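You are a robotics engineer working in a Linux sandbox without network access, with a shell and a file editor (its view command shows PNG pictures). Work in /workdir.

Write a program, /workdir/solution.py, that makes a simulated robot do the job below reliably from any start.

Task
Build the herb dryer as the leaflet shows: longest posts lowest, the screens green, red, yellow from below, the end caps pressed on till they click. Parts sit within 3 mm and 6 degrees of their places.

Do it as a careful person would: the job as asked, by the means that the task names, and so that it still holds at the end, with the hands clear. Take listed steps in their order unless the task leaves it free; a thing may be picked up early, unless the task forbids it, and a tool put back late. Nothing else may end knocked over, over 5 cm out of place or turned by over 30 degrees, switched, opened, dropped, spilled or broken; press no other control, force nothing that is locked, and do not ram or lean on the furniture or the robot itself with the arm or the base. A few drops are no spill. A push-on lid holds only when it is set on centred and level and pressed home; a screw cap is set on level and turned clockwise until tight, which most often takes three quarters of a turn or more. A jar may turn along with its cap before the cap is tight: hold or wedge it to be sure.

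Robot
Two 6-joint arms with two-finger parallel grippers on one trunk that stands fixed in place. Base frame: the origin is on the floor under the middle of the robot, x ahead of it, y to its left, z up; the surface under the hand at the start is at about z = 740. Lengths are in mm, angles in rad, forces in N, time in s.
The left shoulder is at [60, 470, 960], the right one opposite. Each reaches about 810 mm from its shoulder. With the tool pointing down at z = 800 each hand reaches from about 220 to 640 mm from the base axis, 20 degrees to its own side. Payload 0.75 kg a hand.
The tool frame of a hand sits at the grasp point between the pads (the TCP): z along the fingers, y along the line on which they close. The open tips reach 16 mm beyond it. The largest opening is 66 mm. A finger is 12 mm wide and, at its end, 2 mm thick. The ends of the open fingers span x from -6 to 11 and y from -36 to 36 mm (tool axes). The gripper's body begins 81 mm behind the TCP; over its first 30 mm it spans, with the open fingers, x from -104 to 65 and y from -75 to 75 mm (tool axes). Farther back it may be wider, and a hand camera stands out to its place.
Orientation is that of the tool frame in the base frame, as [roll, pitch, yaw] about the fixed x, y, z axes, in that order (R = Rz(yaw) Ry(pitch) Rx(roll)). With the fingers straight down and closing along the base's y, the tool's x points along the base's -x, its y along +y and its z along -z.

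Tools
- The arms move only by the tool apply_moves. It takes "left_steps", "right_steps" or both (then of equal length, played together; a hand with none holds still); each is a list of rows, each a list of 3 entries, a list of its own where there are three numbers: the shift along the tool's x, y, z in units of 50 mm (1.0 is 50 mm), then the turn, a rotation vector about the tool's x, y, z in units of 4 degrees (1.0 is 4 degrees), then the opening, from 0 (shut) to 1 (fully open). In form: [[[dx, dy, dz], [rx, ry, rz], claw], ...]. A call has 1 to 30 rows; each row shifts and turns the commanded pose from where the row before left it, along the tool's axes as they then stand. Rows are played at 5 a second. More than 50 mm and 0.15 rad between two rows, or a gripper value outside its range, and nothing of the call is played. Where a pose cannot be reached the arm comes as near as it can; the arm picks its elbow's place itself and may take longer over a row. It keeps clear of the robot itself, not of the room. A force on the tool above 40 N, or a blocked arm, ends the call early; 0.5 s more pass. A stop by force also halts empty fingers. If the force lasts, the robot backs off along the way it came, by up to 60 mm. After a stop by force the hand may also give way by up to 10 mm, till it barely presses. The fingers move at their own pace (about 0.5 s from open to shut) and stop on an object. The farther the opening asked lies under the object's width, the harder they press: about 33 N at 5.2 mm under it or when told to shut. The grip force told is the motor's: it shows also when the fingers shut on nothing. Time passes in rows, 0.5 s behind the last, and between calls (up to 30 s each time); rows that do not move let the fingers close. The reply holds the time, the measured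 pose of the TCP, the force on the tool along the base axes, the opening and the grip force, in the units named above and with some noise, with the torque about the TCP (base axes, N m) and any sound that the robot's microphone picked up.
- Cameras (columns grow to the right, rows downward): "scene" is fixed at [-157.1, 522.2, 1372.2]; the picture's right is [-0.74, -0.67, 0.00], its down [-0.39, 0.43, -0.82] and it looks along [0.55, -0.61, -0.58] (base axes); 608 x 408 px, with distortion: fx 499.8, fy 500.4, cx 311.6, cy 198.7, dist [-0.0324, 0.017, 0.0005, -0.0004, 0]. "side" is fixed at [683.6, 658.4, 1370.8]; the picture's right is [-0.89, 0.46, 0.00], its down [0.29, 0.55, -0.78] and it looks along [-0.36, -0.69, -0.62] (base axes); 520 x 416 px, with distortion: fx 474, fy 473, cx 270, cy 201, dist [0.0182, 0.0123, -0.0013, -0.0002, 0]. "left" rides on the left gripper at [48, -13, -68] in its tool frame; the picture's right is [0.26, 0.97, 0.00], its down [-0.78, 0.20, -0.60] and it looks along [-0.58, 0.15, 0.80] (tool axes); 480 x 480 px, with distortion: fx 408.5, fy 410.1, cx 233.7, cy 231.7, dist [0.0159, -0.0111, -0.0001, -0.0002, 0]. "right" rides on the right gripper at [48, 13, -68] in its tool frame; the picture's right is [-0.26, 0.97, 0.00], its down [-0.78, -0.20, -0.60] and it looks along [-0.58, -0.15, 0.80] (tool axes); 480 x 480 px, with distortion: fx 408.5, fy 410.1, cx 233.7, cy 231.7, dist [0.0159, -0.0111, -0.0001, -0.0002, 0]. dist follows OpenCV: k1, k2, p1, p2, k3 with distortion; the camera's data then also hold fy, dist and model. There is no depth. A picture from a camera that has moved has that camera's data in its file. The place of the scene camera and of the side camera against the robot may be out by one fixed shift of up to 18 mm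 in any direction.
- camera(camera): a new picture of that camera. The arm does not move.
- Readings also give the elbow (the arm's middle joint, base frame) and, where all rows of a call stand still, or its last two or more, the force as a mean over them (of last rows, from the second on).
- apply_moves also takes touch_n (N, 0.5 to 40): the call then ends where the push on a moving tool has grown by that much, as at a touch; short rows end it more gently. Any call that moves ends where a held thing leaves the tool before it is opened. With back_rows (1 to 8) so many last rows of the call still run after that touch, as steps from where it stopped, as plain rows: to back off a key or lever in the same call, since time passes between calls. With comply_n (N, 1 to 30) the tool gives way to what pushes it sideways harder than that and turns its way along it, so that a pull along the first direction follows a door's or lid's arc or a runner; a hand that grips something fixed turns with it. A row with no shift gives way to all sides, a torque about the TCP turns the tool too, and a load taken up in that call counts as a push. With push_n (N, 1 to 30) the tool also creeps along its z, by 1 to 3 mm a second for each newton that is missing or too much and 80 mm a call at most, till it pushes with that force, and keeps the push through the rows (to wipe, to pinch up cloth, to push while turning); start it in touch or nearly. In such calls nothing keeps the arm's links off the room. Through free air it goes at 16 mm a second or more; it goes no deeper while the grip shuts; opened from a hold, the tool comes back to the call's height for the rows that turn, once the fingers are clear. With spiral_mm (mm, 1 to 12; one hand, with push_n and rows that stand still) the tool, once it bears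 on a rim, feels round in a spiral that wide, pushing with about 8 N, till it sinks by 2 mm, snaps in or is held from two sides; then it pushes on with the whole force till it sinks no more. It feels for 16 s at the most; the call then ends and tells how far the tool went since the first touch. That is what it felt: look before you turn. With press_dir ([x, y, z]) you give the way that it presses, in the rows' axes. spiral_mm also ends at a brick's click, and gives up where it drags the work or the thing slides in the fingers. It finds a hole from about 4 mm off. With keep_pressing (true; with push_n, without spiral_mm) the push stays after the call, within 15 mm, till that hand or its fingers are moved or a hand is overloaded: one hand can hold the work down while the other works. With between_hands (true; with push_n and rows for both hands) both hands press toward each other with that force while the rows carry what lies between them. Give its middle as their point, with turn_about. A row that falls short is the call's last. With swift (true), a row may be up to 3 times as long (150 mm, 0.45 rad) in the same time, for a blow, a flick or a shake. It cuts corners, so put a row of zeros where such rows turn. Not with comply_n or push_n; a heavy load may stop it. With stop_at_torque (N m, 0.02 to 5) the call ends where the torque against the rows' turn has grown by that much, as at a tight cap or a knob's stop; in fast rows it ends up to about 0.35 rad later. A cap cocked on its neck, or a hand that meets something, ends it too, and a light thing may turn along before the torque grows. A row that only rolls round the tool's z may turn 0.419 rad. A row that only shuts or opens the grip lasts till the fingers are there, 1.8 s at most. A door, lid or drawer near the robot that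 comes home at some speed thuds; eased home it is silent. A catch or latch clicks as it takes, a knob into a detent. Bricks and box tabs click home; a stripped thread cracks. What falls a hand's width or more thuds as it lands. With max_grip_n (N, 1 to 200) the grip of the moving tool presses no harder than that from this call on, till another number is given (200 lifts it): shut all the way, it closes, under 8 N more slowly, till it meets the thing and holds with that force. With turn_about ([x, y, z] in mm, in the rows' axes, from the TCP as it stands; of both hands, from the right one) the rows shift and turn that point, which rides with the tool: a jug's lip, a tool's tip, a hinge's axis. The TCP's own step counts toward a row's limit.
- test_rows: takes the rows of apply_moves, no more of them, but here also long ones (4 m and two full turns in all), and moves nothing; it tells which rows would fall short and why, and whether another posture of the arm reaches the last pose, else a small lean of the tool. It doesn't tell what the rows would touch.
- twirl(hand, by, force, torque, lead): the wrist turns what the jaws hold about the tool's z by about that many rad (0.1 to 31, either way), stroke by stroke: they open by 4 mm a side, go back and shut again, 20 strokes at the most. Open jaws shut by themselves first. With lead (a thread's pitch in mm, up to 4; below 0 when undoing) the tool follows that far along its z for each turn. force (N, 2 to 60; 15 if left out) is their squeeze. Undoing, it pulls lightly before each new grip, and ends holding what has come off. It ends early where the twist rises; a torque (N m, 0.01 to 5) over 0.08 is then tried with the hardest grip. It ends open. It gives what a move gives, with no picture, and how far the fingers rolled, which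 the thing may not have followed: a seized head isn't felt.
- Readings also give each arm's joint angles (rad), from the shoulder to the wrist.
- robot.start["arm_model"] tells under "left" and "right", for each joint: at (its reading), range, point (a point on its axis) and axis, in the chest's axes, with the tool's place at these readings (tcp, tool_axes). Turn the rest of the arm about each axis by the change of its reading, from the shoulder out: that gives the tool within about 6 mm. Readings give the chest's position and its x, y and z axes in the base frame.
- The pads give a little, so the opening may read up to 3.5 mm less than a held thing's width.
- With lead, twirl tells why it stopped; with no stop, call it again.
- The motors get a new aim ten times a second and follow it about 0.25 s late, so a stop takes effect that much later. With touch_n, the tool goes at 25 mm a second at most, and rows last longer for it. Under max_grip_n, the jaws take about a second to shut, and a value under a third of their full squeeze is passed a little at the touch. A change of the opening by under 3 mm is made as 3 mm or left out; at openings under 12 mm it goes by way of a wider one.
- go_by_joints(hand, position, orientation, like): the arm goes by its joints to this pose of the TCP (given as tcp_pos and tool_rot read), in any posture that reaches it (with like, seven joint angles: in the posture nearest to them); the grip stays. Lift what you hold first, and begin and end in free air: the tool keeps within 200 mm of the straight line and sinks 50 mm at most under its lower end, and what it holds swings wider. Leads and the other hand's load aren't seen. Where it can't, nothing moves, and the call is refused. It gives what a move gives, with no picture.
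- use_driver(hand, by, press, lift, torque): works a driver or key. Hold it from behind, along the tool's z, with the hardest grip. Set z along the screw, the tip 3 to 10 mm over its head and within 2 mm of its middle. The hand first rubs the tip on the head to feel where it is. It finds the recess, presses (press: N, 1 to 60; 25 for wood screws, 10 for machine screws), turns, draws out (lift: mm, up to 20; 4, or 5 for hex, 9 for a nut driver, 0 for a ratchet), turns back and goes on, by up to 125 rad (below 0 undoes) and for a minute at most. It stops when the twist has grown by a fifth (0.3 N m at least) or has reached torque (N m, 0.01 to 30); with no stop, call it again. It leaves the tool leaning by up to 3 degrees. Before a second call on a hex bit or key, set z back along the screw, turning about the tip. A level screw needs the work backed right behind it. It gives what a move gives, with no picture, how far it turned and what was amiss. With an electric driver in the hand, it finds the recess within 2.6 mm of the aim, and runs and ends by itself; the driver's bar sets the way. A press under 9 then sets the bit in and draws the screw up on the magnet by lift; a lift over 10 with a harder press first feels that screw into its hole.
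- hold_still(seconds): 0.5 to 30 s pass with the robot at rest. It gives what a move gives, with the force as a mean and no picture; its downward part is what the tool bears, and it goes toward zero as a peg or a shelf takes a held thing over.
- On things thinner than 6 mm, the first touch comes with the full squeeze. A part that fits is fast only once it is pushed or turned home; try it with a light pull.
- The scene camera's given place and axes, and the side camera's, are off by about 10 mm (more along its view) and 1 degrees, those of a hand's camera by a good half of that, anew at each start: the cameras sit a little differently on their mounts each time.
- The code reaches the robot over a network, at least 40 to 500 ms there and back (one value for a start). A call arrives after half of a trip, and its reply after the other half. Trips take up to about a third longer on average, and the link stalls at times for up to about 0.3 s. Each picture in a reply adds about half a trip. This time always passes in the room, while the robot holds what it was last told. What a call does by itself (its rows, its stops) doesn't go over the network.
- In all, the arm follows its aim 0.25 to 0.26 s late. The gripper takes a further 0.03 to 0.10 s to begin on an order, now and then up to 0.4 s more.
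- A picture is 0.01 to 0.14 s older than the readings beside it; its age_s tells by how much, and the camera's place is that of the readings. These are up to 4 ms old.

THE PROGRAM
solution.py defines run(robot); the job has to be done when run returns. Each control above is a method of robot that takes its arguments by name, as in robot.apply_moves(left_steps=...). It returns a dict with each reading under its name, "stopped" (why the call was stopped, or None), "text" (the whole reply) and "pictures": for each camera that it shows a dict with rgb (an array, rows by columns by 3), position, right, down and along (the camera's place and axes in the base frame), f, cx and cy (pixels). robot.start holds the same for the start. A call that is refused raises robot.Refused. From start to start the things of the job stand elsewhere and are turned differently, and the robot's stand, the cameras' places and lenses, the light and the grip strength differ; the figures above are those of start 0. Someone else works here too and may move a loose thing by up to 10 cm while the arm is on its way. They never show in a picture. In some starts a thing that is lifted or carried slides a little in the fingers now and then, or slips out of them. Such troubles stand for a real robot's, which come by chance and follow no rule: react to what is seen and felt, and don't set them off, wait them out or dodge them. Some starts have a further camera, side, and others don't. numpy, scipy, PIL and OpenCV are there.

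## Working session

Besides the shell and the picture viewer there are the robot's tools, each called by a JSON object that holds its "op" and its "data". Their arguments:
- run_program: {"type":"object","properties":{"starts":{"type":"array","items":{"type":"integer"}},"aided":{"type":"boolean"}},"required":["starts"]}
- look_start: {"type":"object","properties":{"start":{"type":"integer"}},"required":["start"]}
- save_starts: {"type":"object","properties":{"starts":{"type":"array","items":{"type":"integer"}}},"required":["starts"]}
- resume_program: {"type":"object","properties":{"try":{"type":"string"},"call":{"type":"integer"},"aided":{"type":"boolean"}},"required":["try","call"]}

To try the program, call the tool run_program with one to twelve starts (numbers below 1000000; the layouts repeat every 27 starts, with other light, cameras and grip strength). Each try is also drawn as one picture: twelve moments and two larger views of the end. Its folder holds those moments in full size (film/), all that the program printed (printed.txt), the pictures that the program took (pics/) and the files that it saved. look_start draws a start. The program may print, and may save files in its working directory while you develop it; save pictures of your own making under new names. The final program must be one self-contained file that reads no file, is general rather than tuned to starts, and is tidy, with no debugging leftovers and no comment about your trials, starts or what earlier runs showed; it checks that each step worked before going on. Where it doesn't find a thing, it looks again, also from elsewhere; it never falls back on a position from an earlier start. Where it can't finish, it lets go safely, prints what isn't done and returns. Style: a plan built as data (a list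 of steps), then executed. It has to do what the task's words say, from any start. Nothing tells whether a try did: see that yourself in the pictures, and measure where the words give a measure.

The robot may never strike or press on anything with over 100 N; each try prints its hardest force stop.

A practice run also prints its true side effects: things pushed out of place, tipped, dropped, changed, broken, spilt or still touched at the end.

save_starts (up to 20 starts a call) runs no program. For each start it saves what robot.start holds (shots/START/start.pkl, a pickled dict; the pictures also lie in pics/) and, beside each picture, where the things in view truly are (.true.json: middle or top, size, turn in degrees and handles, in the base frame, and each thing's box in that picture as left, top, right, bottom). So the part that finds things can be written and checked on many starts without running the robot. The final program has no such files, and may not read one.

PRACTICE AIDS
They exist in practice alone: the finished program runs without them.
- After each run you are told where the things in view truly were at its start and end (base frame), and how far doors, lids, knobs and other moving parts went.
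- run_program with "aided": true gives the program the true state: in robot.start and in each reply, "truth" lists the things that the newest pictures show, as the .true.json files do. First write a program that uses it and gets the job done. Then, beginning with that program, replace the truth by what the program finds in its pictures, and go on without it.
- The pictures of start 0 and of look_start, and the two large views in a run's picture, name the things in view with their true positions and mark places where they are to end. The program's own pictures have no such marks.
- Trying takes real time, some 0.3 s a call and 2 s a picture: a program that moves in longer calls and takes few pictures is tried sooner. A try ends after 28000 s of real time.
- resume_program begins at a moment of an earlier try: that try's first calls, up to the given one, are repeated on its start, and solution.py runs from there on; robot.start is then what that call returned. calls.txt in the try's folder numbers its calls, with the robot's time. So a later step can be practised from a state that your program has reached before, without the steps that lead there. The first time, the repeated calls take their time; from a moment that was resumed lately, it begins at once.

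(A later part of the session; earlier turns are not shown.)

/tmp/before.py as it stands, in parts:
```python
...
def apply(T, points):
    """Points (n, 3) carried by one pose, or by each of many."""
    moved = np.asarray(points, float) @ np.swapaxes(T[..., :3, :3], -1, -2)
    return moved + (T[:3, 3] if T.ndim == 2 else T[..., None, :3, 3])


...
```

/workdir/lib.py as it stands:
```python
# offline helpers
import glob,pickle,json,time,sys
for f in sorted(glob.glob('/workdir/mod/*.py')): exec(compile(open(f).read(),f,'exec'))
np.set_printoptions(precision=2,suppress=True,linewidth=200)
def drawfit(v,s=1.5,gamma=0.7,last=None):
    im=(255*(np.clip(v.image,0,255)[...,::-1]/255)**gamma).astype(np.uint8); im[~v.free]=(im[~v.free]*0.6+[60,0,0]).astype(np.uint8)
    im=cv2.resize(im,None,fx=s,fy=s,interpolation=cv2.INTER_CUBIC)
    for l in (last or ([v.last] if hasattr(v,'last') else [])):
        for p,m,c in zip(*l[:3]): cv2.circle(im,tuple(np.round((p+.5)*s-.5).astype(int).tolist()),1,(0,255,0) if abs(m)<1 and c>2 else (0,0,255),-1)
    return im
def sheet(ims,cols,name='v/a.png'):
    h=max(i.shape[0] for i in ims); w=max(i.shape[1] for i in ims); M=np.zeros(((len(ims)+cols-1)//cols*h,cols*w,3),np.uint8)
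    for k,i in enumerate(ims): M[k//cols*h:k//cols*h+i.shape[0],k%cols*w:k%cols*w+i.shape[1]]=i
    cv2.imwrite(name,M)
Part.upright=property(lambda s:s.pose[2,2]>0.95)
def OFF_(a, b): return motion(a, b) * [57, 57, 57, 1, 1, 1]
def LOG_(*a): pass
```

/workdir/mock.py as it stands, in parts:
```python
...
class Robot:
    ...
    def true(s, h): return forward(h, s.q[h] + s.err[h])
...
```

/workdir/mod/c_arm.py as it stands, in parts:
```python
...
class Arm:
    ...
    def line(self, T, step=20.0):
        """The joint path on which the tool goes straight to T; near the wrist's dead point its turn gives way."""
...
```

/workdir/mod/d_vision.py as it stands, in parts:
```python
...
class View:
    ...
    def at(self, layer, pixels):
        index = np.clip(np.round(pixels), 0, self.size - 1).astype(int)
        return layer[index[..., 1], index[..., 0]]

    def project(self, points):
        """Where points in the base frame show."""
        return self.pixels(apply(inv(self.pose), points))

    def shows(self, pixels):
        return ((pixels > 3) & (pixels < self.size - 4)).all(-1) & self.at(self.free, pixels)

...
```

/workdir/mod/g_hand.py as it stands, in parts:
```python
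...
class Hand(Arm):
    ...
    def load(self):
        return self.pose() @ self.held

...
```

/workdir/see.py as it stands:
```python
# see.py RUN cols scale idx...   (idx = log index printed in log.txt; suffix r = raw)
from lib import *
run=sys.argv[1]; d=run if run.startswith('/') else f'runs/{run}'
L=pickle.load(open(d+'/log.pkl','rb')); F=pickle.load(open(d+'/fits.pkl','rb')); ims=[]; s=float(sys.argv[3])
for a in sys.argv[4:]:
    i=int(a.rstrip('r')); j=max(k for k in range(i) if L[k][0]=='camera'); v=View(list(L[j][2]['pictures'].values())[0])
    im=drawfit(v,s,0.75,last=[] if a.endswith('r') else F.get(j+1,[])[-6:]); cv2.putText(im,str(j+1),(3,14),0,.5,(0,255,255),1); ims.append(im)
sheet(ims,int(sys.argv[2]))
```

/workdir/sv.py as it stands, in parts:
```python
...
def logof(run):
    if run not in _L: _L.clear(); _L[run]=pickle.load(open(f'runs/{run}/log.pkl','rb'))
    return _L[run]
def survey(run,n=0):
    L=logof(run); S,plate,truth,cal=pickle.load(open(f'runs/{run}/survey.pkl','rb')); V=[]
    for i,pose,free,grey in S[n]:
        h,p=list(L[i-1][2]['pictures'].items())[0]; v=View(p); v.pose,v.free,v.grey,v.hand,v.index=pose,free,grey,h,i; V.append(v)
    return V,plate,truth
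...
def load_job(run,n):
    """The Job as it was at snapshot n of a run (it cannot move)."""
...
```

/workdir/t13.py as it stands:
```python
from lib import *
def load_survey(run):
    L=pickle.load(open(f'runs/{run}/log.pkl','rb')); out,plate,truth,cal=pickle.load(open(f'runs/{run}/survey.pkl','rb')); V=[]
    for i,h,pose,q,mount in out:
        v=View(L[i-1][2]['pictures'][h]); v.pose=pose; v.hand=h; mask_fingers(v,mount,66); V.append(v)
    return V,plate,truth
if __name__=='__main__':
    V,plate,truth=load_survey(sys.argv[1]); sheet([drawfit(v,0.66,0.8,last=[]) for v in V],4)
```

{"op": "run_program", "data": {"starts": [79,58,72,65,66,74,53,84], "aided": true}}

```text
start 79: the program ran to its end; ended at 1595 s after 822 calls; force stops 0; side effects: none; picture: runs/024_start79/film.png
truly, at the start (base frame, mm): long post middle [540.0, 138.0, 794.0], turned -90.0 degrees; long post middle [460.0, -170.0, 794.0], turned -90.0 degrees; long post middle [380.0, 190.0, 794.0], turned -90.0 degrees; long post middle [460.0, -118.0, 794.0], turned -90.0 degrees; green drying screen middle [360.0, 315.0, 769.0], turned -90.0 degrees; medium post middle [621.0, -257.0, 775.0], turned 113.0 degrees; medium post middle [418.0, 136.0, 787.0], turned 127.0 degrees; medium post middle [589.0, -87.0, 787.0], turned 160.0 degrees; medium post middle [596.0, 138.0, 787.0], turned 36.0 degrees; red drying screen middle [510.0, -295.0, 769.0], turned -90.0 degrees; short post middle [365.0, -126.0, 784.0], turned -90.0 degrees; short post middle [597.0, 297.0, 784.0], turned 176.0 degrees; short post middle [320.0, -175.0, 784.0], turned 43.0 degrees; short post middle [649.0, 211.0, 750.0], turned 94.0 degrees; yellow drying screen middle [510.0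, 315.0, 769.0], turned -90.0 degrees; muslin cover middle [360.0, -295.0, 773.0], turned -90.0 degrees
truly, at the end (base frame, mm): long post middle [506.0, 80.0, 814.0], turned -99.0 degrees; long post middle [506.0, -60.0, 814.0], turned -84.0 degrees; long post middle [414.0, 80.0, 814.0], turned -105.0 degrees; long post middle [415.0, -60.0, 814.0], turned -83.0 degrees; green drying screen middle [461.0, 9.0, 837.0], turned -90.0 degrees; medium post middle [414.0, -60.0, 881.0], turned 102.0 degrees; medium post middle [414.0, 80.0, 881.0], turned 144.0 degrees; medium post middle [506.0, -60.0, 881.0], turned 126.0 degrees; medium post middle [506.0, 80.0, 881.0], turned 37.0 degrees; red drying screen middle [460.0, 10.0, 897.0], turned -90.0 degrees; short post middle [506.0, -60.0, 938.0], turned -16.0 degrees; short post middle [506.0, 80.0, 938.0], turned 136.0 degrees; short post middle [414.0, 80.0, 938.0], turned -177.0 degrees; short post middle [414.0, -60.0, 938.0], turned -68.0 degrees; yellow drying screen middle [460.0, 10.0, 943.0], turned -90.0 degrees; muslin cover middle [460.0, 10.0, 965.0], turned -90.0 degrees
done 29 of 29

start 58: the program ran to its end; ended at 1420 s after 839 calls; force stops 0; side effects: none; picture: runs/024_start58/film.png
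truly, at the start (base frame, mm): long post middle [590.0, 88.0, 794.0], turned -90.0 degrees; long post middle [510.0, -220.0, 794.0], turned -90.0 degrees; long post middle [430.0, 140.0, 794.0], turned -90.0 degrees; long post middle [510.0, -168.0, 794.0], turned -90.0 degrees; green drying screen middle [410.0, 265.0, 769.0], turned -90.0 degrees; medium post middle [446.0, -226.0, 787.0], turned -88.0 degrees; medium post middle [301.0, 104.0, 775.0], turned 28.0 degrees; medium post middle [338.0, -219.0, 787.0], turned -121.0 degrees; medium post middle [396.0, 149.0, 787.0], turned 86.0 degrees; red drying screen middle [560.0, -345.0, 769.0], turned -90.0 degrees; short post middle [640.0, -193.0, 784.0], turned -135.0 degrees; short post middle [547.0, 113.0, 784.0], turned -73.0 degrees; short post middle [330.0, -141.0, 784.0], turned 106.0 degrees; short post middle [496.0, 96.0, 784.0], turned 177.0 degrees; yellow drying screen middle [560.0, 265.0, 769.0], turned -90.0 degrees; muslin cover middle [410.0, -345.0, 773.0], turned -90.0 degrees
truly, at the end (base frame, mm): long post middle [556.0, 30.0, 814.0], turned -99.0 degrees; long post middle [556.0, -110.0, 814.0], turned -81.0 degrees; long post middle [464.0, 30.0, 814.0], turned -106.0 degrees; long post middle [464.0, -110.0, 814.0], turned -90.0 degrees; green drying screen middle [510.0, -40.0, 837.0], turned -90.0 degrees; medium post middle [556.0, -110.0, 881.0], turned -76.0 degrees; medium post middle [556.0, 30.0, 881.0], turned 178.0 degrees; medium post middle [464.0, -110.0, 881.0], turned -125.0 degrees; medium post middle [464.0, 30.0, 881.0], turned 77.0 degrees; red drying screen middle [510.0, -40.0, 897.0], turned -90.0 degrees; short post middle [556.0, 31.0, 938.0],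 turned -32.0 degrees; short post middle [464.0, -109.0, 938.0], turned 96.0 degrees; short post middle [464.0, 31.0, 938.0], turned 164.0 degrees; yellow drying screen middle [510.0, -39.0, 943.0], turned -90.0 degrees; muslin cover middle [510.0, -39.0, 965.0], turned -90.0 degrees; end cap middle [556.0, -109.0, 972.0], turned -133.0 degrees
done 29 of 29

start 72: the program ran to its end; ended at 1469 s after 849 calls; force stops 0; side effects: none; picture: runs/024_start72/film.png
truly, at the start (base frame, mm): long post middle [540.0, 38.0, 794.0], turned -90.0 degrees; long post middle [460.0, -270.0, 794.0], turned -90.0 degrees; long post middle [380.0, 90.0, 794.0], turned -90.0 degrees; long post middle [460.0, -218.0, 794.0], turned -90.0 degrees; green drying screen middle [360.0, 215.0, 769.0], turned -90.0 degrees; medium post middle [625.0, -341.0, 775.0], turned -163.0 degrees; medium post middle [499.0, 50.0, 787.0], turned -15.0 degrees; medium post middle [407.0, -245.0, 787.0], turned -48.0 degrees; medium post middle [303.0, 28.0, 787.0], turned -66.0 degrees; red drying screen middle [510.0, -395.0, 769.0], turned -90.0 degrees; short post middle [335.0, -237.0, 784.0], turned -103.0 degrees; short post middle [432.0, 31.0, 784.0], turned -162.0 degrees; short post middle [495.0, -249.0, 784.0], turned -112.0 degrees; short post middle [619.0, 181.0, 772.0], turned 31.0 degrees; yellow drying screen middle [510.0, 215.0, 769.0], turned -90.0 degrees; muslin cover middle [360.0, -395.0, 773.0], turned -90.0 degrees
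truly, at the end (base frame, mm): long post middle [414.0, -20.0, 814.0], turned -107.0 degrees; long post middle [414.0, -160.0, 814.0], turned -68.0 degrees; long post middle [506.0, -20.0, 814.0], turned -107.0 degrees; long post middle [506.0, -160.0, 814.0], turned -21.0 degrees; green drying screen middle [460.0, -90.0, 837.0], turned -90.0 degrees; medium post middle [507.0, -160.0, 881.0], turned -161.0 degrees; medium post middle [414.0, -20.0, 881.0], turned -25.0 degrees; medium post middle [415.0, -160.0, 881.0], turned -30.0 degrees; medium post middle [507.0, -20.0, 881.0], turned -84.0 degrees; red drying screen middle [461.0, -90.0, 897.0], turned -90.0 degrees; short post middle [506.0, -160.0, 938.0], turned -52.0 degrees; short post middle [506.0, -20.0, 938.0], turned -102.0 degrees; short post middle [414.0, -160.0, 938.0], turned -114.0 degrees; short post middle [414.0, -20.0, 938.0], turned -1.0 degrees; yellow drying screen middle [460.0, -90.0, 943.0], turned -90.0 degrees; muslin cover middle [460.0, -90.0, 965.0], turned -90.0 degrees
done 29 of 29

start 65: the program ran to its end; ended at 3977 s after 1716 calls; force stops 0; side effects: none; picture: runs/024_start65/film.png
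truly, at the start (base frame, mm): long post middle [540.0, 38.0, 794.0], turned -90.0 degrees; long post middle [460.0, -270.0, 794.0], turned -90.0 degrees; long post middle [380.0, 90.0, 794.0], turned -90.0 degrees; long post middle [460.0, -218.0, 794.0], turned -90.0 degrees; green drying screen middle [360.0, 215.0, 769.0], turned -90.0 degrees; medium post middle [596.0, -285.0, 787.0], turned 50.0 degrees; medium post middle [571.0, 100.0, 787.0], turned -105.0 degrees; medium post middle [508.0, -251.0, 787.0], turned -166.0 degrees; medium post middle [641.0, 194.0, 750.0], turned -91.0 degrees; red drying screen middle [510.0, -395.0, 769.0], turned -90.0 degrees; short post middle [289.0, -171.0, 784.0], turned -43.0 degrees; short post middle [294.0, 61.0, 784.0], turned -98.0 degrees; short post middle [305.0, -275.0, 784.0], turned 47.0 degrees; short post middle [648.0, 108.0, 750.0], turned 89.0 degrees; yellow drying screen middle [510.0, 215.0, 769.0], turned -90.0 degrees; muslin cover middle [360.0, -395.0, 773.0], turned -90.0 degrees
truly, at the end (base frame, mm): long post middle [506.0, -20.0, 814.0], turned -101.0 degrees; long post middle [414.0, -160.0, 814.0], turned -81.0 degrees; long post middle [414.0, -20.0, 814.0], turned -85.0 degrees; long post middle [507.0, -160.0, 814.0], turned -124.0 degrees; green drying screen middle [460.0, -90.0, 837.0], turned -90.0 degrees; medium post middle [507.0, -20.0, 881.0], turned 82.0 degrees; medium post middle [414.0, -21.0, 881.0], turned -124.0 degrees; medium post middle [507.0, -160.0, 881.0], turned -156.0 degrees; medium post middle [414.0, -160.0, 881.0], turned -82.0 degrees; red drying screen middle [461.0, -90.0, 897.0], turned -90.0 degrees; short post middle [506.0, -160.0, 938.0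], turned -57.0 degrees; short post middle [507.0, -20.0, 938.0], turned -119.0 degrees; short post middle [415.0, -20.0, 938.0], turned 59.0 degrees; short post middle [725.0, 128.0, 750.0], turned -81.0 degrees; yellow drying screen middle [510.0, 215.0, 769.0], turned -90.0 degrees; muslin cover middle [360.0, -395.0, 773.0], turned -90.0 degrees
fit short post: the short post is not where it was seen
fit short post: no short post is to be seen
fit short post: no short post is to be seen
fit short post: no short post is to be seen
fit short post: no short post is to be seen
done 17 of 29

start 66: the program ran to its end; ended at 1396 s after 848 calls; force stops 0; side effects: none; picture: runs/024_start66/film.png
truly, at the start (base frame, mm): long post middle [590.0, 88.0, 794.0], turned -90.0 degrees; long post middle [510.0, -220.0, 794.0], turned -90.0 degrees; long post middle [430.0, 140.0, 794.0], turned -90.0 degrees; long post middle [510.0, -168.0, 794.0], turned -90.0 degrees; green drying screen middle [410.0, 265.0, 769.0], turned -90.0 degrees; medium post middle [698.0, -234.0, 750.0], turned -91.0 degrees; medium post middle [322.0, 197.0, 787.0], turned -1.0 degrees; medium post middle [391.0, -156.0, 787.0], turned 17.0 degrees; medium post middle [497.0, 143.0, 787.0], turned 66.0 degrees; red drying screen middle [560.0, -345.0, 769.0], turned -90.0 degrees; short post middle [467.0, -187.0, 784.0], turned -57.0 degrees; short post middle [647.0, 227.0, 784.0], turned 157.0 degrees; short post middle [343.0, -224.0, 784.0], turned -126.0 degrees; short post middle [304.0, 87.0, 772.0], turned -96.0 degrees; yellow drying screen middle [560.0, 265.0, 769.0], turned -90.0 degrees; muslin cover middle [410.0, -345.0, 773.0], turned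 -90.0 degrees
truly, at the end (base frame, mm): long post middle [556.0, 30.0, 814.0], turned -94.0 degrees; long post middle [556.0, -110.0, 814.0], turned -87.0 degrees; long post middle [464.0, 30.0, 814.0], turned -101.0 degrees; long post middle [464.0, -110.0, 814.0], turned -84.0 degrees; green drying screen middle [510.0, -41.0, 837.0], turned -90.0 degrees; medium post middle [465.0, -111.0, 881.0], turned 165.0 degrees; medium post middle [464.0, 29.0, 881.0], turned -1.0 degrees; medium post middle [557.0, -111.0, 881.0], turned 6.0 degrees; medium post middle [556.0, 29.0, 881.0], turned 63.0 degrees; red drying screen middle [511.0, -41.0, 897.0], turned -90.0 degrees; short post middle [557.0, -111.0, 938.0], turned -39.0 degrees; short post middle [556.0, 29.0, 938.0], turned 116.0 degrees; short post middle [465.0, -111.0, 938.0], turned -137.0 degrees; short post middle [464.0, 29.0, 938.0], turned 35.0 degrees; yellow drying screen middle [511.0, -42.0, 943.0], turned -90.0 degrees; muslin cover middle [511.0, -41.0, 965.0], turned -90.0 degrees
done 29 of 29

start 74: the program ran to its end; ended at 1568 s after 909 calls; force stops 0; side effects: none; picture: runs/024_start74/film.png
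truly, at the start (base frame, mm): long post middle [540.0, -12.0, 794.0], turned -90.0 degrees; long post middle [460.0, -320.0, 794.0], turned -90.0 degrees; long post middle [380.0, 40.0, 794.0], turned -90.0 degrees; long post middle [460.0, -268.0, 794.0], turned -90.0 degrees; green drying screen middle [360.0, 165.0, 769.0], turned -90.0 degrees; medium post middle [582.0, -315.0, 787.0], turned 173.0 degrees; medium post middle [370.0, -52.0, 787.0], turned 90.0 degrees; medium post middle [534.0, -256.0, 787.0], turned -82.0 degrees; medium post middle [493.0, -16.0, 787.0], turned -112.0 degrees; red drying screen middle [510.0, -445.0, 769.0], turned -90.0 degrees; short post middle [638.0, -269.0, 755.0], turned -93.0 degrees; short post middle [643.0, 46.0, 750.0], turned 92.0 degrees; short post middle [318.0, -273.0, 784.0], turned -139.0 degrees; short post middle [438.0, -22.0, 784.0], turned 74.0 degrees; yellow drying screen middle [510.0, 165.0, 769.0], turned -90.0 degrees; muslin cover middle [360.0, -445.0, 773.0], turned -90.0 degrees
truly, at the end (base frame, mm): long post middle [506.0, -70.0, 814.0], turned -54.0 degrees; long post middle [414.0, -210.0, 814.0], turned -79.0 degrees; long post middle [414.0, -70.0, 814.0], turned -104.0 degrees; long post middle [506.0, -210.0, 814.0], turned -121.0 degrees; green drying screen middle [461.0, -140.0, 837.0], turned -90.0 degrees; medium post middle [506.0, -70.0, 881.0], turned -165.0 degrees; medium post middle [505.0, -210.0, 881.0], turned 130.0 degrees; medium post middle [413.0, -209.0, 881.0], turned 14.0 degrees; medium post middle [414.0, -69.0, 881.0], turned -88.0 degrees; red drying screen middle [460.0, -140.0, 897.0], turned -91.0 degrees; short post middle [414.0, -69.0,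 938.0], turned 18.0 degrees; short post middle [413.0, -209.0, 938.0], turned 86.0 degrees; short post middle [505.0, -210.0, 938.0], turned -169.0 degrees; short post middle [506.0, -70.0, 938.0], turned 109.0 degrees; yellow drying screen middle [459.0, -139.0, 943.0], turned -91.0 degrees; muslin cover middle [459.0, -139.0, 965.0], turned -90.0 degrees
fit end cap: the end cap is not where it was seen
done 29 of 29

start 53: the program ran to its end; ended at 1820 s after 987 calls; force stops 0; side effects: none; picture: runs/024_start53/film.png
truly, at the start (base frame, mm): long post middle [540.0, 38.0, 794.0], turned -90.0 degrees; long post middle [460.0, -270.0, 794.0], turned -90.0 degrees; long post middle [380.0, 90.0, 794.0], turned -90.0 degrees; long post middle [460.0, -218.0, 794.0], turned -90.0 degrees; green drying screen middle [360.0, 215.0, 769.0], turned -90.0 degrees; medium post middle [350.0, -198.0, 787.0], turned 58.0 degrees; medium post middle [291.0, 15.0, 787.0], turned 70.0 degrees; medium post middle [588.0, -243.0, 787.0], turned 85.0 degrees; medium post middle [600.0, 226.0, 787.0], turned -57.0 degrees; red drying screen middle [510.0, -395.0, 769.0], turned -90.0 degrees; short post middle [618.0, -294.0, 772.0], turned -50.0 degrees; short post middle [597.0, 82.0, 784.0], turned 162.0 degrees; short post middle [650.0, -187.0, 750.0], turned 94.0 degrees; short post middle [468.0, 73.0, 784.0], turned -4.0 degrees; yellow drying screen middle [510.0, 215.0, 769.0], turned -90.0 degrees; muslin cover middle [360.0, -395.0, 773.0], turned -90.0 degrees
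truly, at the end (base frame, mm): long post middle [506.0, -20.0, 814.0], turned -98.0 degrees; long post middle [414.0, -160.0, 814.0], turned -77.0 degrees; long post middle [414.0, -20.0, 814.0], turned -94.0 degrees; long post middle [507.0, -160.0, 814.0], turned -126.0 degrees; green drying screen middle [460.0, -90.0, 837.0], turned -90.0 degrees; medium post middle [415.0, -160.0, 881.0], turned 53.0 degrees; medium post middle [507.0, -160.0, 881.0], turned 41.0 degrees; medium post middle [414.0, -21.0, 881.0], turned 98.0 degrees; medium post middle [506.0, -21.0, 881.0], turned -82.0 degrees; red drying screen middle [461.0, -91.0, 897.0], turned -90.0 degrees; short post middle [506.0, -160.0, 938.0], turned -61.0 degrees; short post middle [506.0, -20.0, 938.0], turned 152.0 degrees; short post middle [415.0, -160.0, 938.0], turned 161.0 degrees; short post middle [414.0, -20.0, 938.0], turned -22.0 degrees; yellow drying screen middle [460.0, -90.0, 943.0], turned -90.0 degrees; muslin cover middle [460.0, -90.0, 965.0], turned -90.0 degrees
fit yellow screen: the left arm was stopped: stopped in row 5 (left hand): the held thing left the tool; the commanded pose is now the measured one
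fit end cap: the end cap is not where it was seen
done 29 of 29

start 84: the program ran to its end; ended at 1560 s after 830 calls; force stops 0; side effects: none; picture: runs/024_start84/film.png
truly, at the start (base frame, mm): long post middle [540.0, 38.0, 794.0], turned -90.0 degrees; long post middle [460.0, -270.0, 794.0], turned -90.0 degrees; long post middle [380.0, 90.0, 794.0], turned -90.0 degrees; long post middle [460.0, -218.0, 794.0], turned -90.0 degrees; green drying screen middle [360.0, 215.0, 769.0], turned -90.0 degrees; medium post middle [309.0, -252.0, 787.0], turned -154.0 degrees; medium post middle [554.0, 107.0, 787.0], turned 80.0 degrees; medium post middle [495.0, -247.0, 787.0], turned -16.0 degrees; medium post middle [648.0, 104.0, 750.0], turned 96.0 degrees; red drying screen middle [510.0, -395.0, 769.0], turned -90.0 degrees; short post middle [371.0, -207.0, 784.0], turned -53.0 degrees; short post middle [275.0, 124.0, 784.0], turned 30.0 degrees; short post middle [399.0, -267.0, 784.0], turned -18.0 degrees; short post middle [337.0, 60.0, 784.0], turned -18.0 degrees; yellow drying screen middle [510.0, 215.0, 769.0], turned -90.0 degrees; muslin cover middle [360.0, -395.0, 773.0], turned -90.0 degrees
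truly, at the end (base frame, mm): long post middle [506.0, -20.0, 814.0], turned -103.0 degrees; long post middle [414.0, -160.0, 814.0], turned -71.0 degrees; long post middle [414.0, -20.0, 814.0], turned -92.0 degrees; long post middle [506.0, -160.0, 814.0], turned -10.0 degrees; green drying screen middle [461.0, -90.0, 837.0], turned -90.0 degrees; medium post middle [414.0, -20.0, 881.0], turned -140.0 degrees; medium post middle [506.0, -20.0, 881.0], turned 111.0 degrees; medium post middle [506.0, -160.0, 881.0], turned -8.0 degrees; medium post middle [414.0, -161.0, 881.0], turned 123.0 degrees; red drying screen middle [460.0, -90.0, 897.0], turned -90.0 degrees; short post middle [414.0, -21.0, 938.0], turned -87.0 degrees; short post middle [506.0, -20.0, 938.0], turned -31.0 degrees; short post middle [415.0, -160.0, 938.0], turned -3.0 degrees; short post middle [506.0, -161.0, 938.0], turned -43.0 degrees; yellow drying screen middle [460.0, -91.0, 943.0], turned -90.0 degrees; muslin cover middle [460.0, -90.0, 965.0], turned -90.0 degrees
done 29 of 29
```

```bash
cd /workdir; cat t45.py; grep -nE "TROUBLE|== |gone|pick |relay|guess|  \+ short| mat " runs/024_start65/log.txt | cut -c1-170 | awk '/short|TROUBLE|gone|mat/' | head -42
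```

```text
from sv import *
run,name,i0,i1=sys.argv[1],sys.argv[2],int(sys.argv[3]),int(sys.argv[4]); near=np.array(sys.argv[5].split(','),float); L=logof(run); last=None
for i in range(i0,i1):
    c=[(t['centre'],t['tilt'],t['yaw']) for t in L[i][2].get('truth',[]) if t['name']==name and distance(t['centre'],near)<110]
    if c and c!=last: print(i+1,L[i][0],c); last=c
7: 102  200.7 mat 0.92 [ -0.    0.    0.  -25.3  -0.8 -20.7]
28: 102  200.7   + short post
42: 102  200.7   + short post
50: 102  200.7   + short post
125: 110  247.1 guess short post [636.8 121.  750. ] [1. 0. 0.]
128: 117  287.8   + short post
345: 469  917.7 == short post right cost 7.22 [284.4  71.5 782.8] up [0. 0. 1.] to [497.3  -9.  906. ] [0. 0. 1.] tilt 30 [ 0.   0.  28.9] 38.00 [ 1.1  0.8  1.5  0.1  0.4
359: 500  982.3 == short post right cost 6.65 [ 279.5 -159.9  783.9] up [ 0. -0.  1.] to [ 496.7 -149.   906. ] [0. 0. 1.] tilt 10 [ 2.4  0.  28.5] 38.00 [ 0.9  0.4  2.1 
374: 532 1040.7 == short post right cost 7.07 [ 295.6 -264.9  784.1] up [-0.  0.  1.] to [405.3  -8.6 906. ] [0. 0. 1.] tilt 10 [ 2.4  0.  28.5] 38.00 [ 0.7  0.3  2.4  0.
396: 571 1102.2 == short post left cost 29.58 [638.3 120.1 749.3] up [ 1. -0. -0.] to [335.2 100.9 761.2] [-1.  0.  0.] tilt 120 [-9.1  0.   7.7] 38.00 [-0.6  1.1  0.7  0
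399: 580 1128.1 TROUBLE the short post is not where it was seen
406: 635 1233.8   gone short post 0.41 522.83 [638.3 120.1 749.3]
410: 635 1233.8 guess short post [638.3 120.1 749.3] [ 1. -0. -0.]
458: 643 1258.4 guess short post [ 299.6 -432.7  778.9] [-0.1  1.   0. ]
506: 651 1305.9 guess short post [ 395.6 -439.   779.3] [-0.1  1.   0. ]
554: 658 1325.3 guess short post [ 194.1 -239.9  750. ] [-1.   0.2  0. ]
602: 668 1352.8 guess short post [ 323.  -454.1  778.9] [1. 0. 0.]
655: 728 1473.7 guess short post [638.3 120.1 749.3] [ 1. -0. -0.]
703: 736 1491.7 guess short post [195.4 320.2 750. ] [-1.  0.  0.]
751: 743 1537.4 guess short post [ 399.4 -442.   779.3] [0.1 1.  0. ]
799: 751 1560.3 guess short post [486.9 278.3 771.6] [1.  0.2 0. ]
850: 808 1672.4 guess short post [638.3 120.1 749.3] [ 1. -0. -0.]
898: 816 1692.2 guess short post [ 309.8 -349.5  771.8] [ 0.1 -1.   0. ]
932: 824 1740.3 TROUBLE no short post is to be seen
942: 879 1845.6 guess short post [ 393.4 -435.9  779.7] [0.1 1.  0. ]
990: 886 1889.7 guess short post [ 302.6 -435.7  779.6] [-0.1  1.   0. ]
1038: 893 1907.2 guess short post [ 526.7 -432.8  761.9] [1.  0.2 0. ]
1079: 950 2012.6 guess short post [ 303.5 -429.7  779.6] [0.1 1.  0. ]
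1127: 957 2053.7 guess short post [ 323.  -454.1  779.6] [1. 0. 0.]
1175: 964 2074.0 guess short post [ 193.8 -346.6  750. ] [-1.  -0.2  0. ]
1228:1025 2207.8 guess short post [ 193.2 -402.8  750. ] [-1.  0.  0.]
1276:1033 2249.2 guess short post [ 302.6 -438.7  779.7] [-0.1  1.   0. ]
1324:1040 2269.7 TROUBLE no short post is to be seen
1334:1095 2371.8 guess short post [195.  203.2 750. ] [-1.  0.  0.]
1370:1103 2419.3 guess short post [ 193.8 -207.8  750. ] [-1.  0.  0.]
1406:1112 2441.9 guess short post [195.  179.2 750. ] [-1.  0.  0.]
1454:1120 2463.4 guess short post [513.7 287.1 771.7] [-1.   0.2  0. ]
1507:1179 2583.1 guess short post [ 219.2 -550.2  750. ] [ 0.1 -1.   0. ]
1555:1186 2627.6 guess short post [ 193.1 -426.8  750. ] [-1.  0.  0.]
1603:1194 2651.4 guess short post [ 194.  -132.8  750. ] [-1.  0.  0.]
1656:1257 2787.1 guess short post [322.2 265.9 761.9] [1. 0. 0.]
1692:1265 2831.4 guess short post [ 197.7 -437.3  750. ] [-0.9 -0.4  0. ]
```

```bash
cd /workdir && export OMP_NUM_THREADS=1; python t45.py 024_start65 "short post" 0 900 690,118,750 | cut -c1-160 | head -20; awk '$1>=571 && $1<=581' runs/024_start65/log.txt | cut -c1-260; sed -n 571,582p runs/024_start65/calls.txt; python - <<'E'
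from sv import *
L=logof('024_start65')
for i in range(568,582):
    r=L[i][2]
    if 'left_tcp_pos' in r: print(i+1,L[i][0],r['time'],r['left_tcp_pos'],r['left_contact_force'],r['right_tcp_pos'],r.get('heard'))
E
python see.py 024_start65 2 1 577r 580r
```

```text
1 go_by_joints [([648.0, 108.0, 750.0], 90, 89.0)]
338 apply_moves [([725.0, 128.0, 750.0], 90, -81.0)]
 571 1102.2   end 0.80 96.52 [ 0.2  0.1 -0.   0.8 -1.3  0.5]
 571 1102.2 relay 29.58
 571 1102.2 == short post left cost 29.58 [638.3 120.1 749.3] up [ 1. -0. -0.] to [335.2 100.9 761.2] [-1.  0.  0.] tilt 120 [-9.1  0.   7.7] 38.00 [-0.6  1.1  0.7  0.4  0.8  2.3] [-0.8  0.9  1.2 -0.4  1.4 -0.7]
 577 1124.0 pick 0.48 129.94 [-7.8  1.8 -0.2]
 580 1128.1 pick 0.53 94.68 [ 0.7 -1.3 -0. ]
 580 1128.1 TROUBLE the short post is not where it was seen
571 1102.5 s camera
572 1111.1 s apply_moves
573 1114.9 s apply_moves
574 1120.8 s apply_moves
575 1122.5 s apply_moves
576 1124.0 s hold_still
577 1124.2 s camera
578 1126.7 s apply_moves
579 1128.1 s hold_still
580 1128.3 s camera
581 1130.0 s hold_still
582 1131.3 s hold_still
569 apply_moves 1100.8 [326.3, 421.6, 1072.6] [0.7, -0.2, -0.2] [419.3, -21.9, 978.7] None
570 hold_still 1102.2 [326.3, 421.6, 1072.6] [0.2, 0.1, 0.2] [419.3, -21.7, 978.7] None
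572 apply_moves 1111.1 [326.3, 421.6, 1072.6] [-0.2, -0.8, 0.3] [418.6, -21.1, 1028.7] None
573 apply_moves 1114.9 [326.3, 421.6, 1072.7] [-0.1, 0.2, 0.4] [331.0, -420.8, 1070.4] None
574 apply_moves 1120.8 [622.9, 112.0, 804.5] [-11.1, 8.0, 0.7] [330.4, -421.4, 1070.0] None
575 apply_moves 1122.5 [623.0, 110.8, 805.2] [-9.8, 6.8, 1.1] [330.3, -421.4, 1069.9] None
576 hold_still 1124.0 [623.1, 110.6, 805.3] [-9.3, 7.2, 1.6] [330.2, -421.5, 1069.9] None
578 apply_moves 1126.7 [622.7, 109.6, 849.5] [1.3, -0.4, -3.3] [330.0, -421.6, 1070.0] None
579 hold_still 1128.1 [622.9, 109.3, 851.0] [1.2, -1.0, -3.6] [330.0, -421.6, 1070.0] None
581 hold_still 1130.0 [623.2, 108.9, 852.3] [1.7, -1.5, -3.6] [329.9, -421.7, 1070.1] None
582 hold_still 1131.3 [623.3, 108.5, 853.1] [2.7, -2.3, -2.9] [329.6, -421.8, 1070.0] None
```

View /workdir/v/a.png

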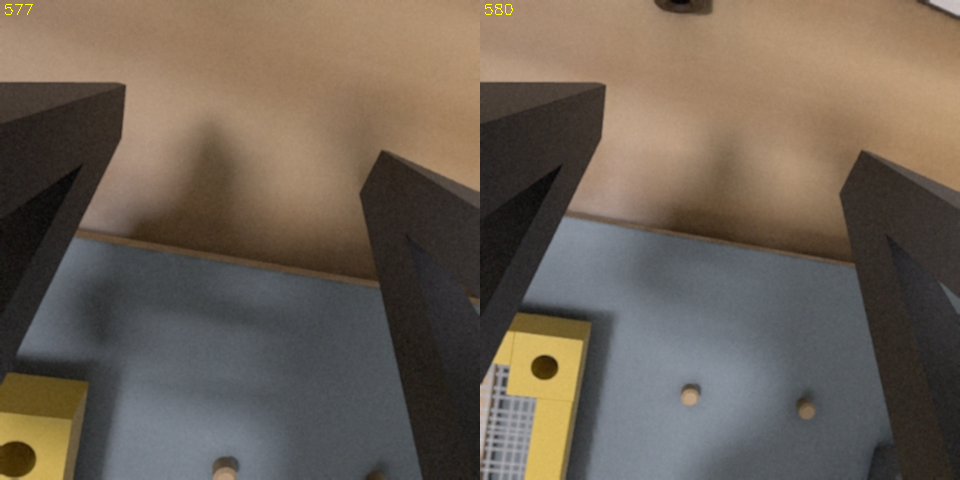

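```bash
cd /workdir && cat t14.py | head -30; python - <<'E'
import cv2,numpy as np,glob,os
ims=[]
for s in (11,2,6,23,20,13):
    p=f'shots/{s}/pics/000_scene.png'; im=cv2.imread(p); cv2.putText(im,str(s),(5,20),0,.7,(0,255,255),2); ims.append(cv2.resize(im,(608,408)))
cv2.imwrite('v/a.png',np.vstack([np.hstack(ims[:3]),np.hstack(ims[3:])]))
E
grep -E "  - " runs/024_start65/log.txt | grep -v old | awk '$1>640' | awk '{print $6}' | sort -r | head -5 | xargs; python - <<'E'
import json
d=json.load(open('/workdir/shots/11/pics/000_scene.true.json')); print([k for k in d]); print({t['name'] for t in d['things']})
E
```

```text
from t13 import *
NM={'long post':LONG,'medium post':MEDIUM,'short post':SHORT,'green drying screen':GREEN,'red drying screen':RED,'yellow drying screen':YELLOW,'muslin cover':COVER}
def ortho(V,plate,z,s=1.):
    X,Y=np.meshgrid(np.arange(300,-260,-s),np.arange(560,-560,-s),indexing='ij'); P=apply(plate,np.c_[X.ravel(),Y.ravel(),0*X.ravel()+z-PLATE_TOP]); S=[]
    for v in V:
        px=v.pixels(apply(inv(v.pose),P)); c=v.at(v.image,px); c[~v.shows(px)]=np.nan; S.append(c)
    return np.nan_to_num(np.nanmedian(S,0)).reshape(X.shape+(3,))
if __name__=='__main__':
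  ims=[]
  for run in sys.argv[1:]:
    V,plate,truth=load_survey(run); ims.append(ortho(V,plate,752,1.25)[...,::-1].astype(np.uint8))
    for h in SIDE:
        W=[v for v in V if v.hand==h]; P=apply(plate,np.c_[grid((140,20),(400,20)),np.full(15*41,-20)])
        ms=[]
        for v in W:
            px=v.pixels(apply(inv(v.pose),P)); ms.append(v.at(v.image,px)[v.shows(px)])
        mat=np.median(np.vstack(ms),0); out={}
        for t in truth:
            if t['name'] not in NM or t['tilt']: continue
            k=NM[t['name']]; p=np.array([*t['centre'][:2],t['foot_top_z'][0]])+([0,0,k.seat/2] if k.round else [51,0,k.seat])
            for v in W:
                px=v.pixels(apply(inv(v.pose),p[None]))
                if v.shows(px)[0]: out.setdefault(k.name[:3],[]).append(v.at(v.image,px)[0]/mat)
        print(run,h,mat.round(),' '.join(f'{k}{np.median(c,0)}' for k,c in out.items()))
  sheet(ims,1)
0.50 0.49 0.48 0.47 0.46
['time_s', 'things']
{'short post', 'green drying screen', 'medium post', 'long post', 'red drying screen', 'muslin cover', 'yellow drying screen'}
```

View /workdir/v/a.png

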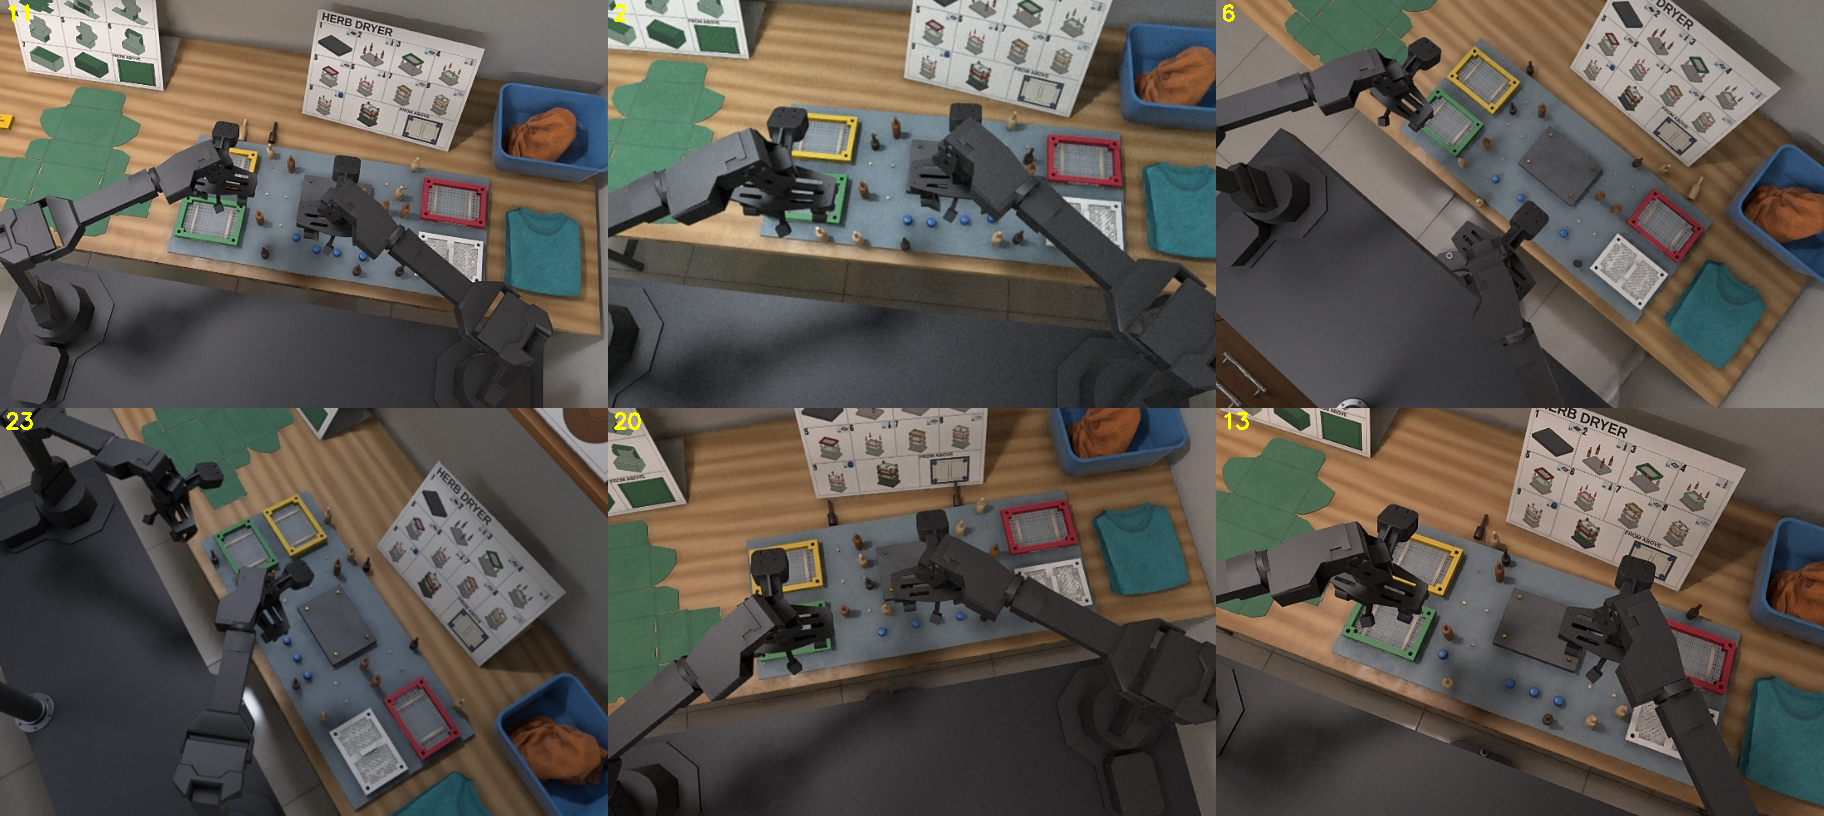

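```bash
cd /workdir && cat > t57.py <<'E'
from sv import *
import sys
ims=[]
for run,ns in (('024_start65',(0,)),('024_start66',(0,)),('024_start74',(0,)),('024_start79',(0,)),('019_start60',(0,))):
    job=load_job(run,3); mat=job.site.mat.pose; V=sum((survey(run,n)[0] for n in ns),[])
    X,Y=np.meshgrid(np.arange(400,120,-1.),np.arange(600,-600,-1.),indexing='ij'); P=apply(mat,np.c_[X.ravel(),Y.ravel(),0*X.ravel()-12]); S=[]
    for v in V:
        px=v.project(P); c=v.at(v.image,px); c[~v.shows(px)]=np.nan; S.append(c)
    im=np.nan_to_num(np.nanmedian(S,0)).reshape(X.shape+(3,))[...,::-1].clip(0,255).astype(np.uint8).copy()
    for y in range(-500,501,100): cv2.line(im,(600-y,0),(600-y,12),(0,255,255),1); cv2.putText(im,str(y),(603-y,12),0,.4,(0,255,255),1)
    for x in (170,238,300): cv2.line(im,(0,400-x),(30,400-x),(0,255,255),1); cv2.putText(im,str(x),(32,404-x),0,.4,(0,255,255),1)
    ims.append(im)
cv2.imwrite('v/a.png',np.vstack(ims))
E
export OMP_NUM_THREADS=1; python t57.py 2>&1 | grep -v -i warn | tail -3
```

```text
  im=np.nan_to_num(np.nanmedian(S,0)).reshape(X.shape+(3,))[...,::-1].clip(0,255).astype(np.uint8).copy()
```

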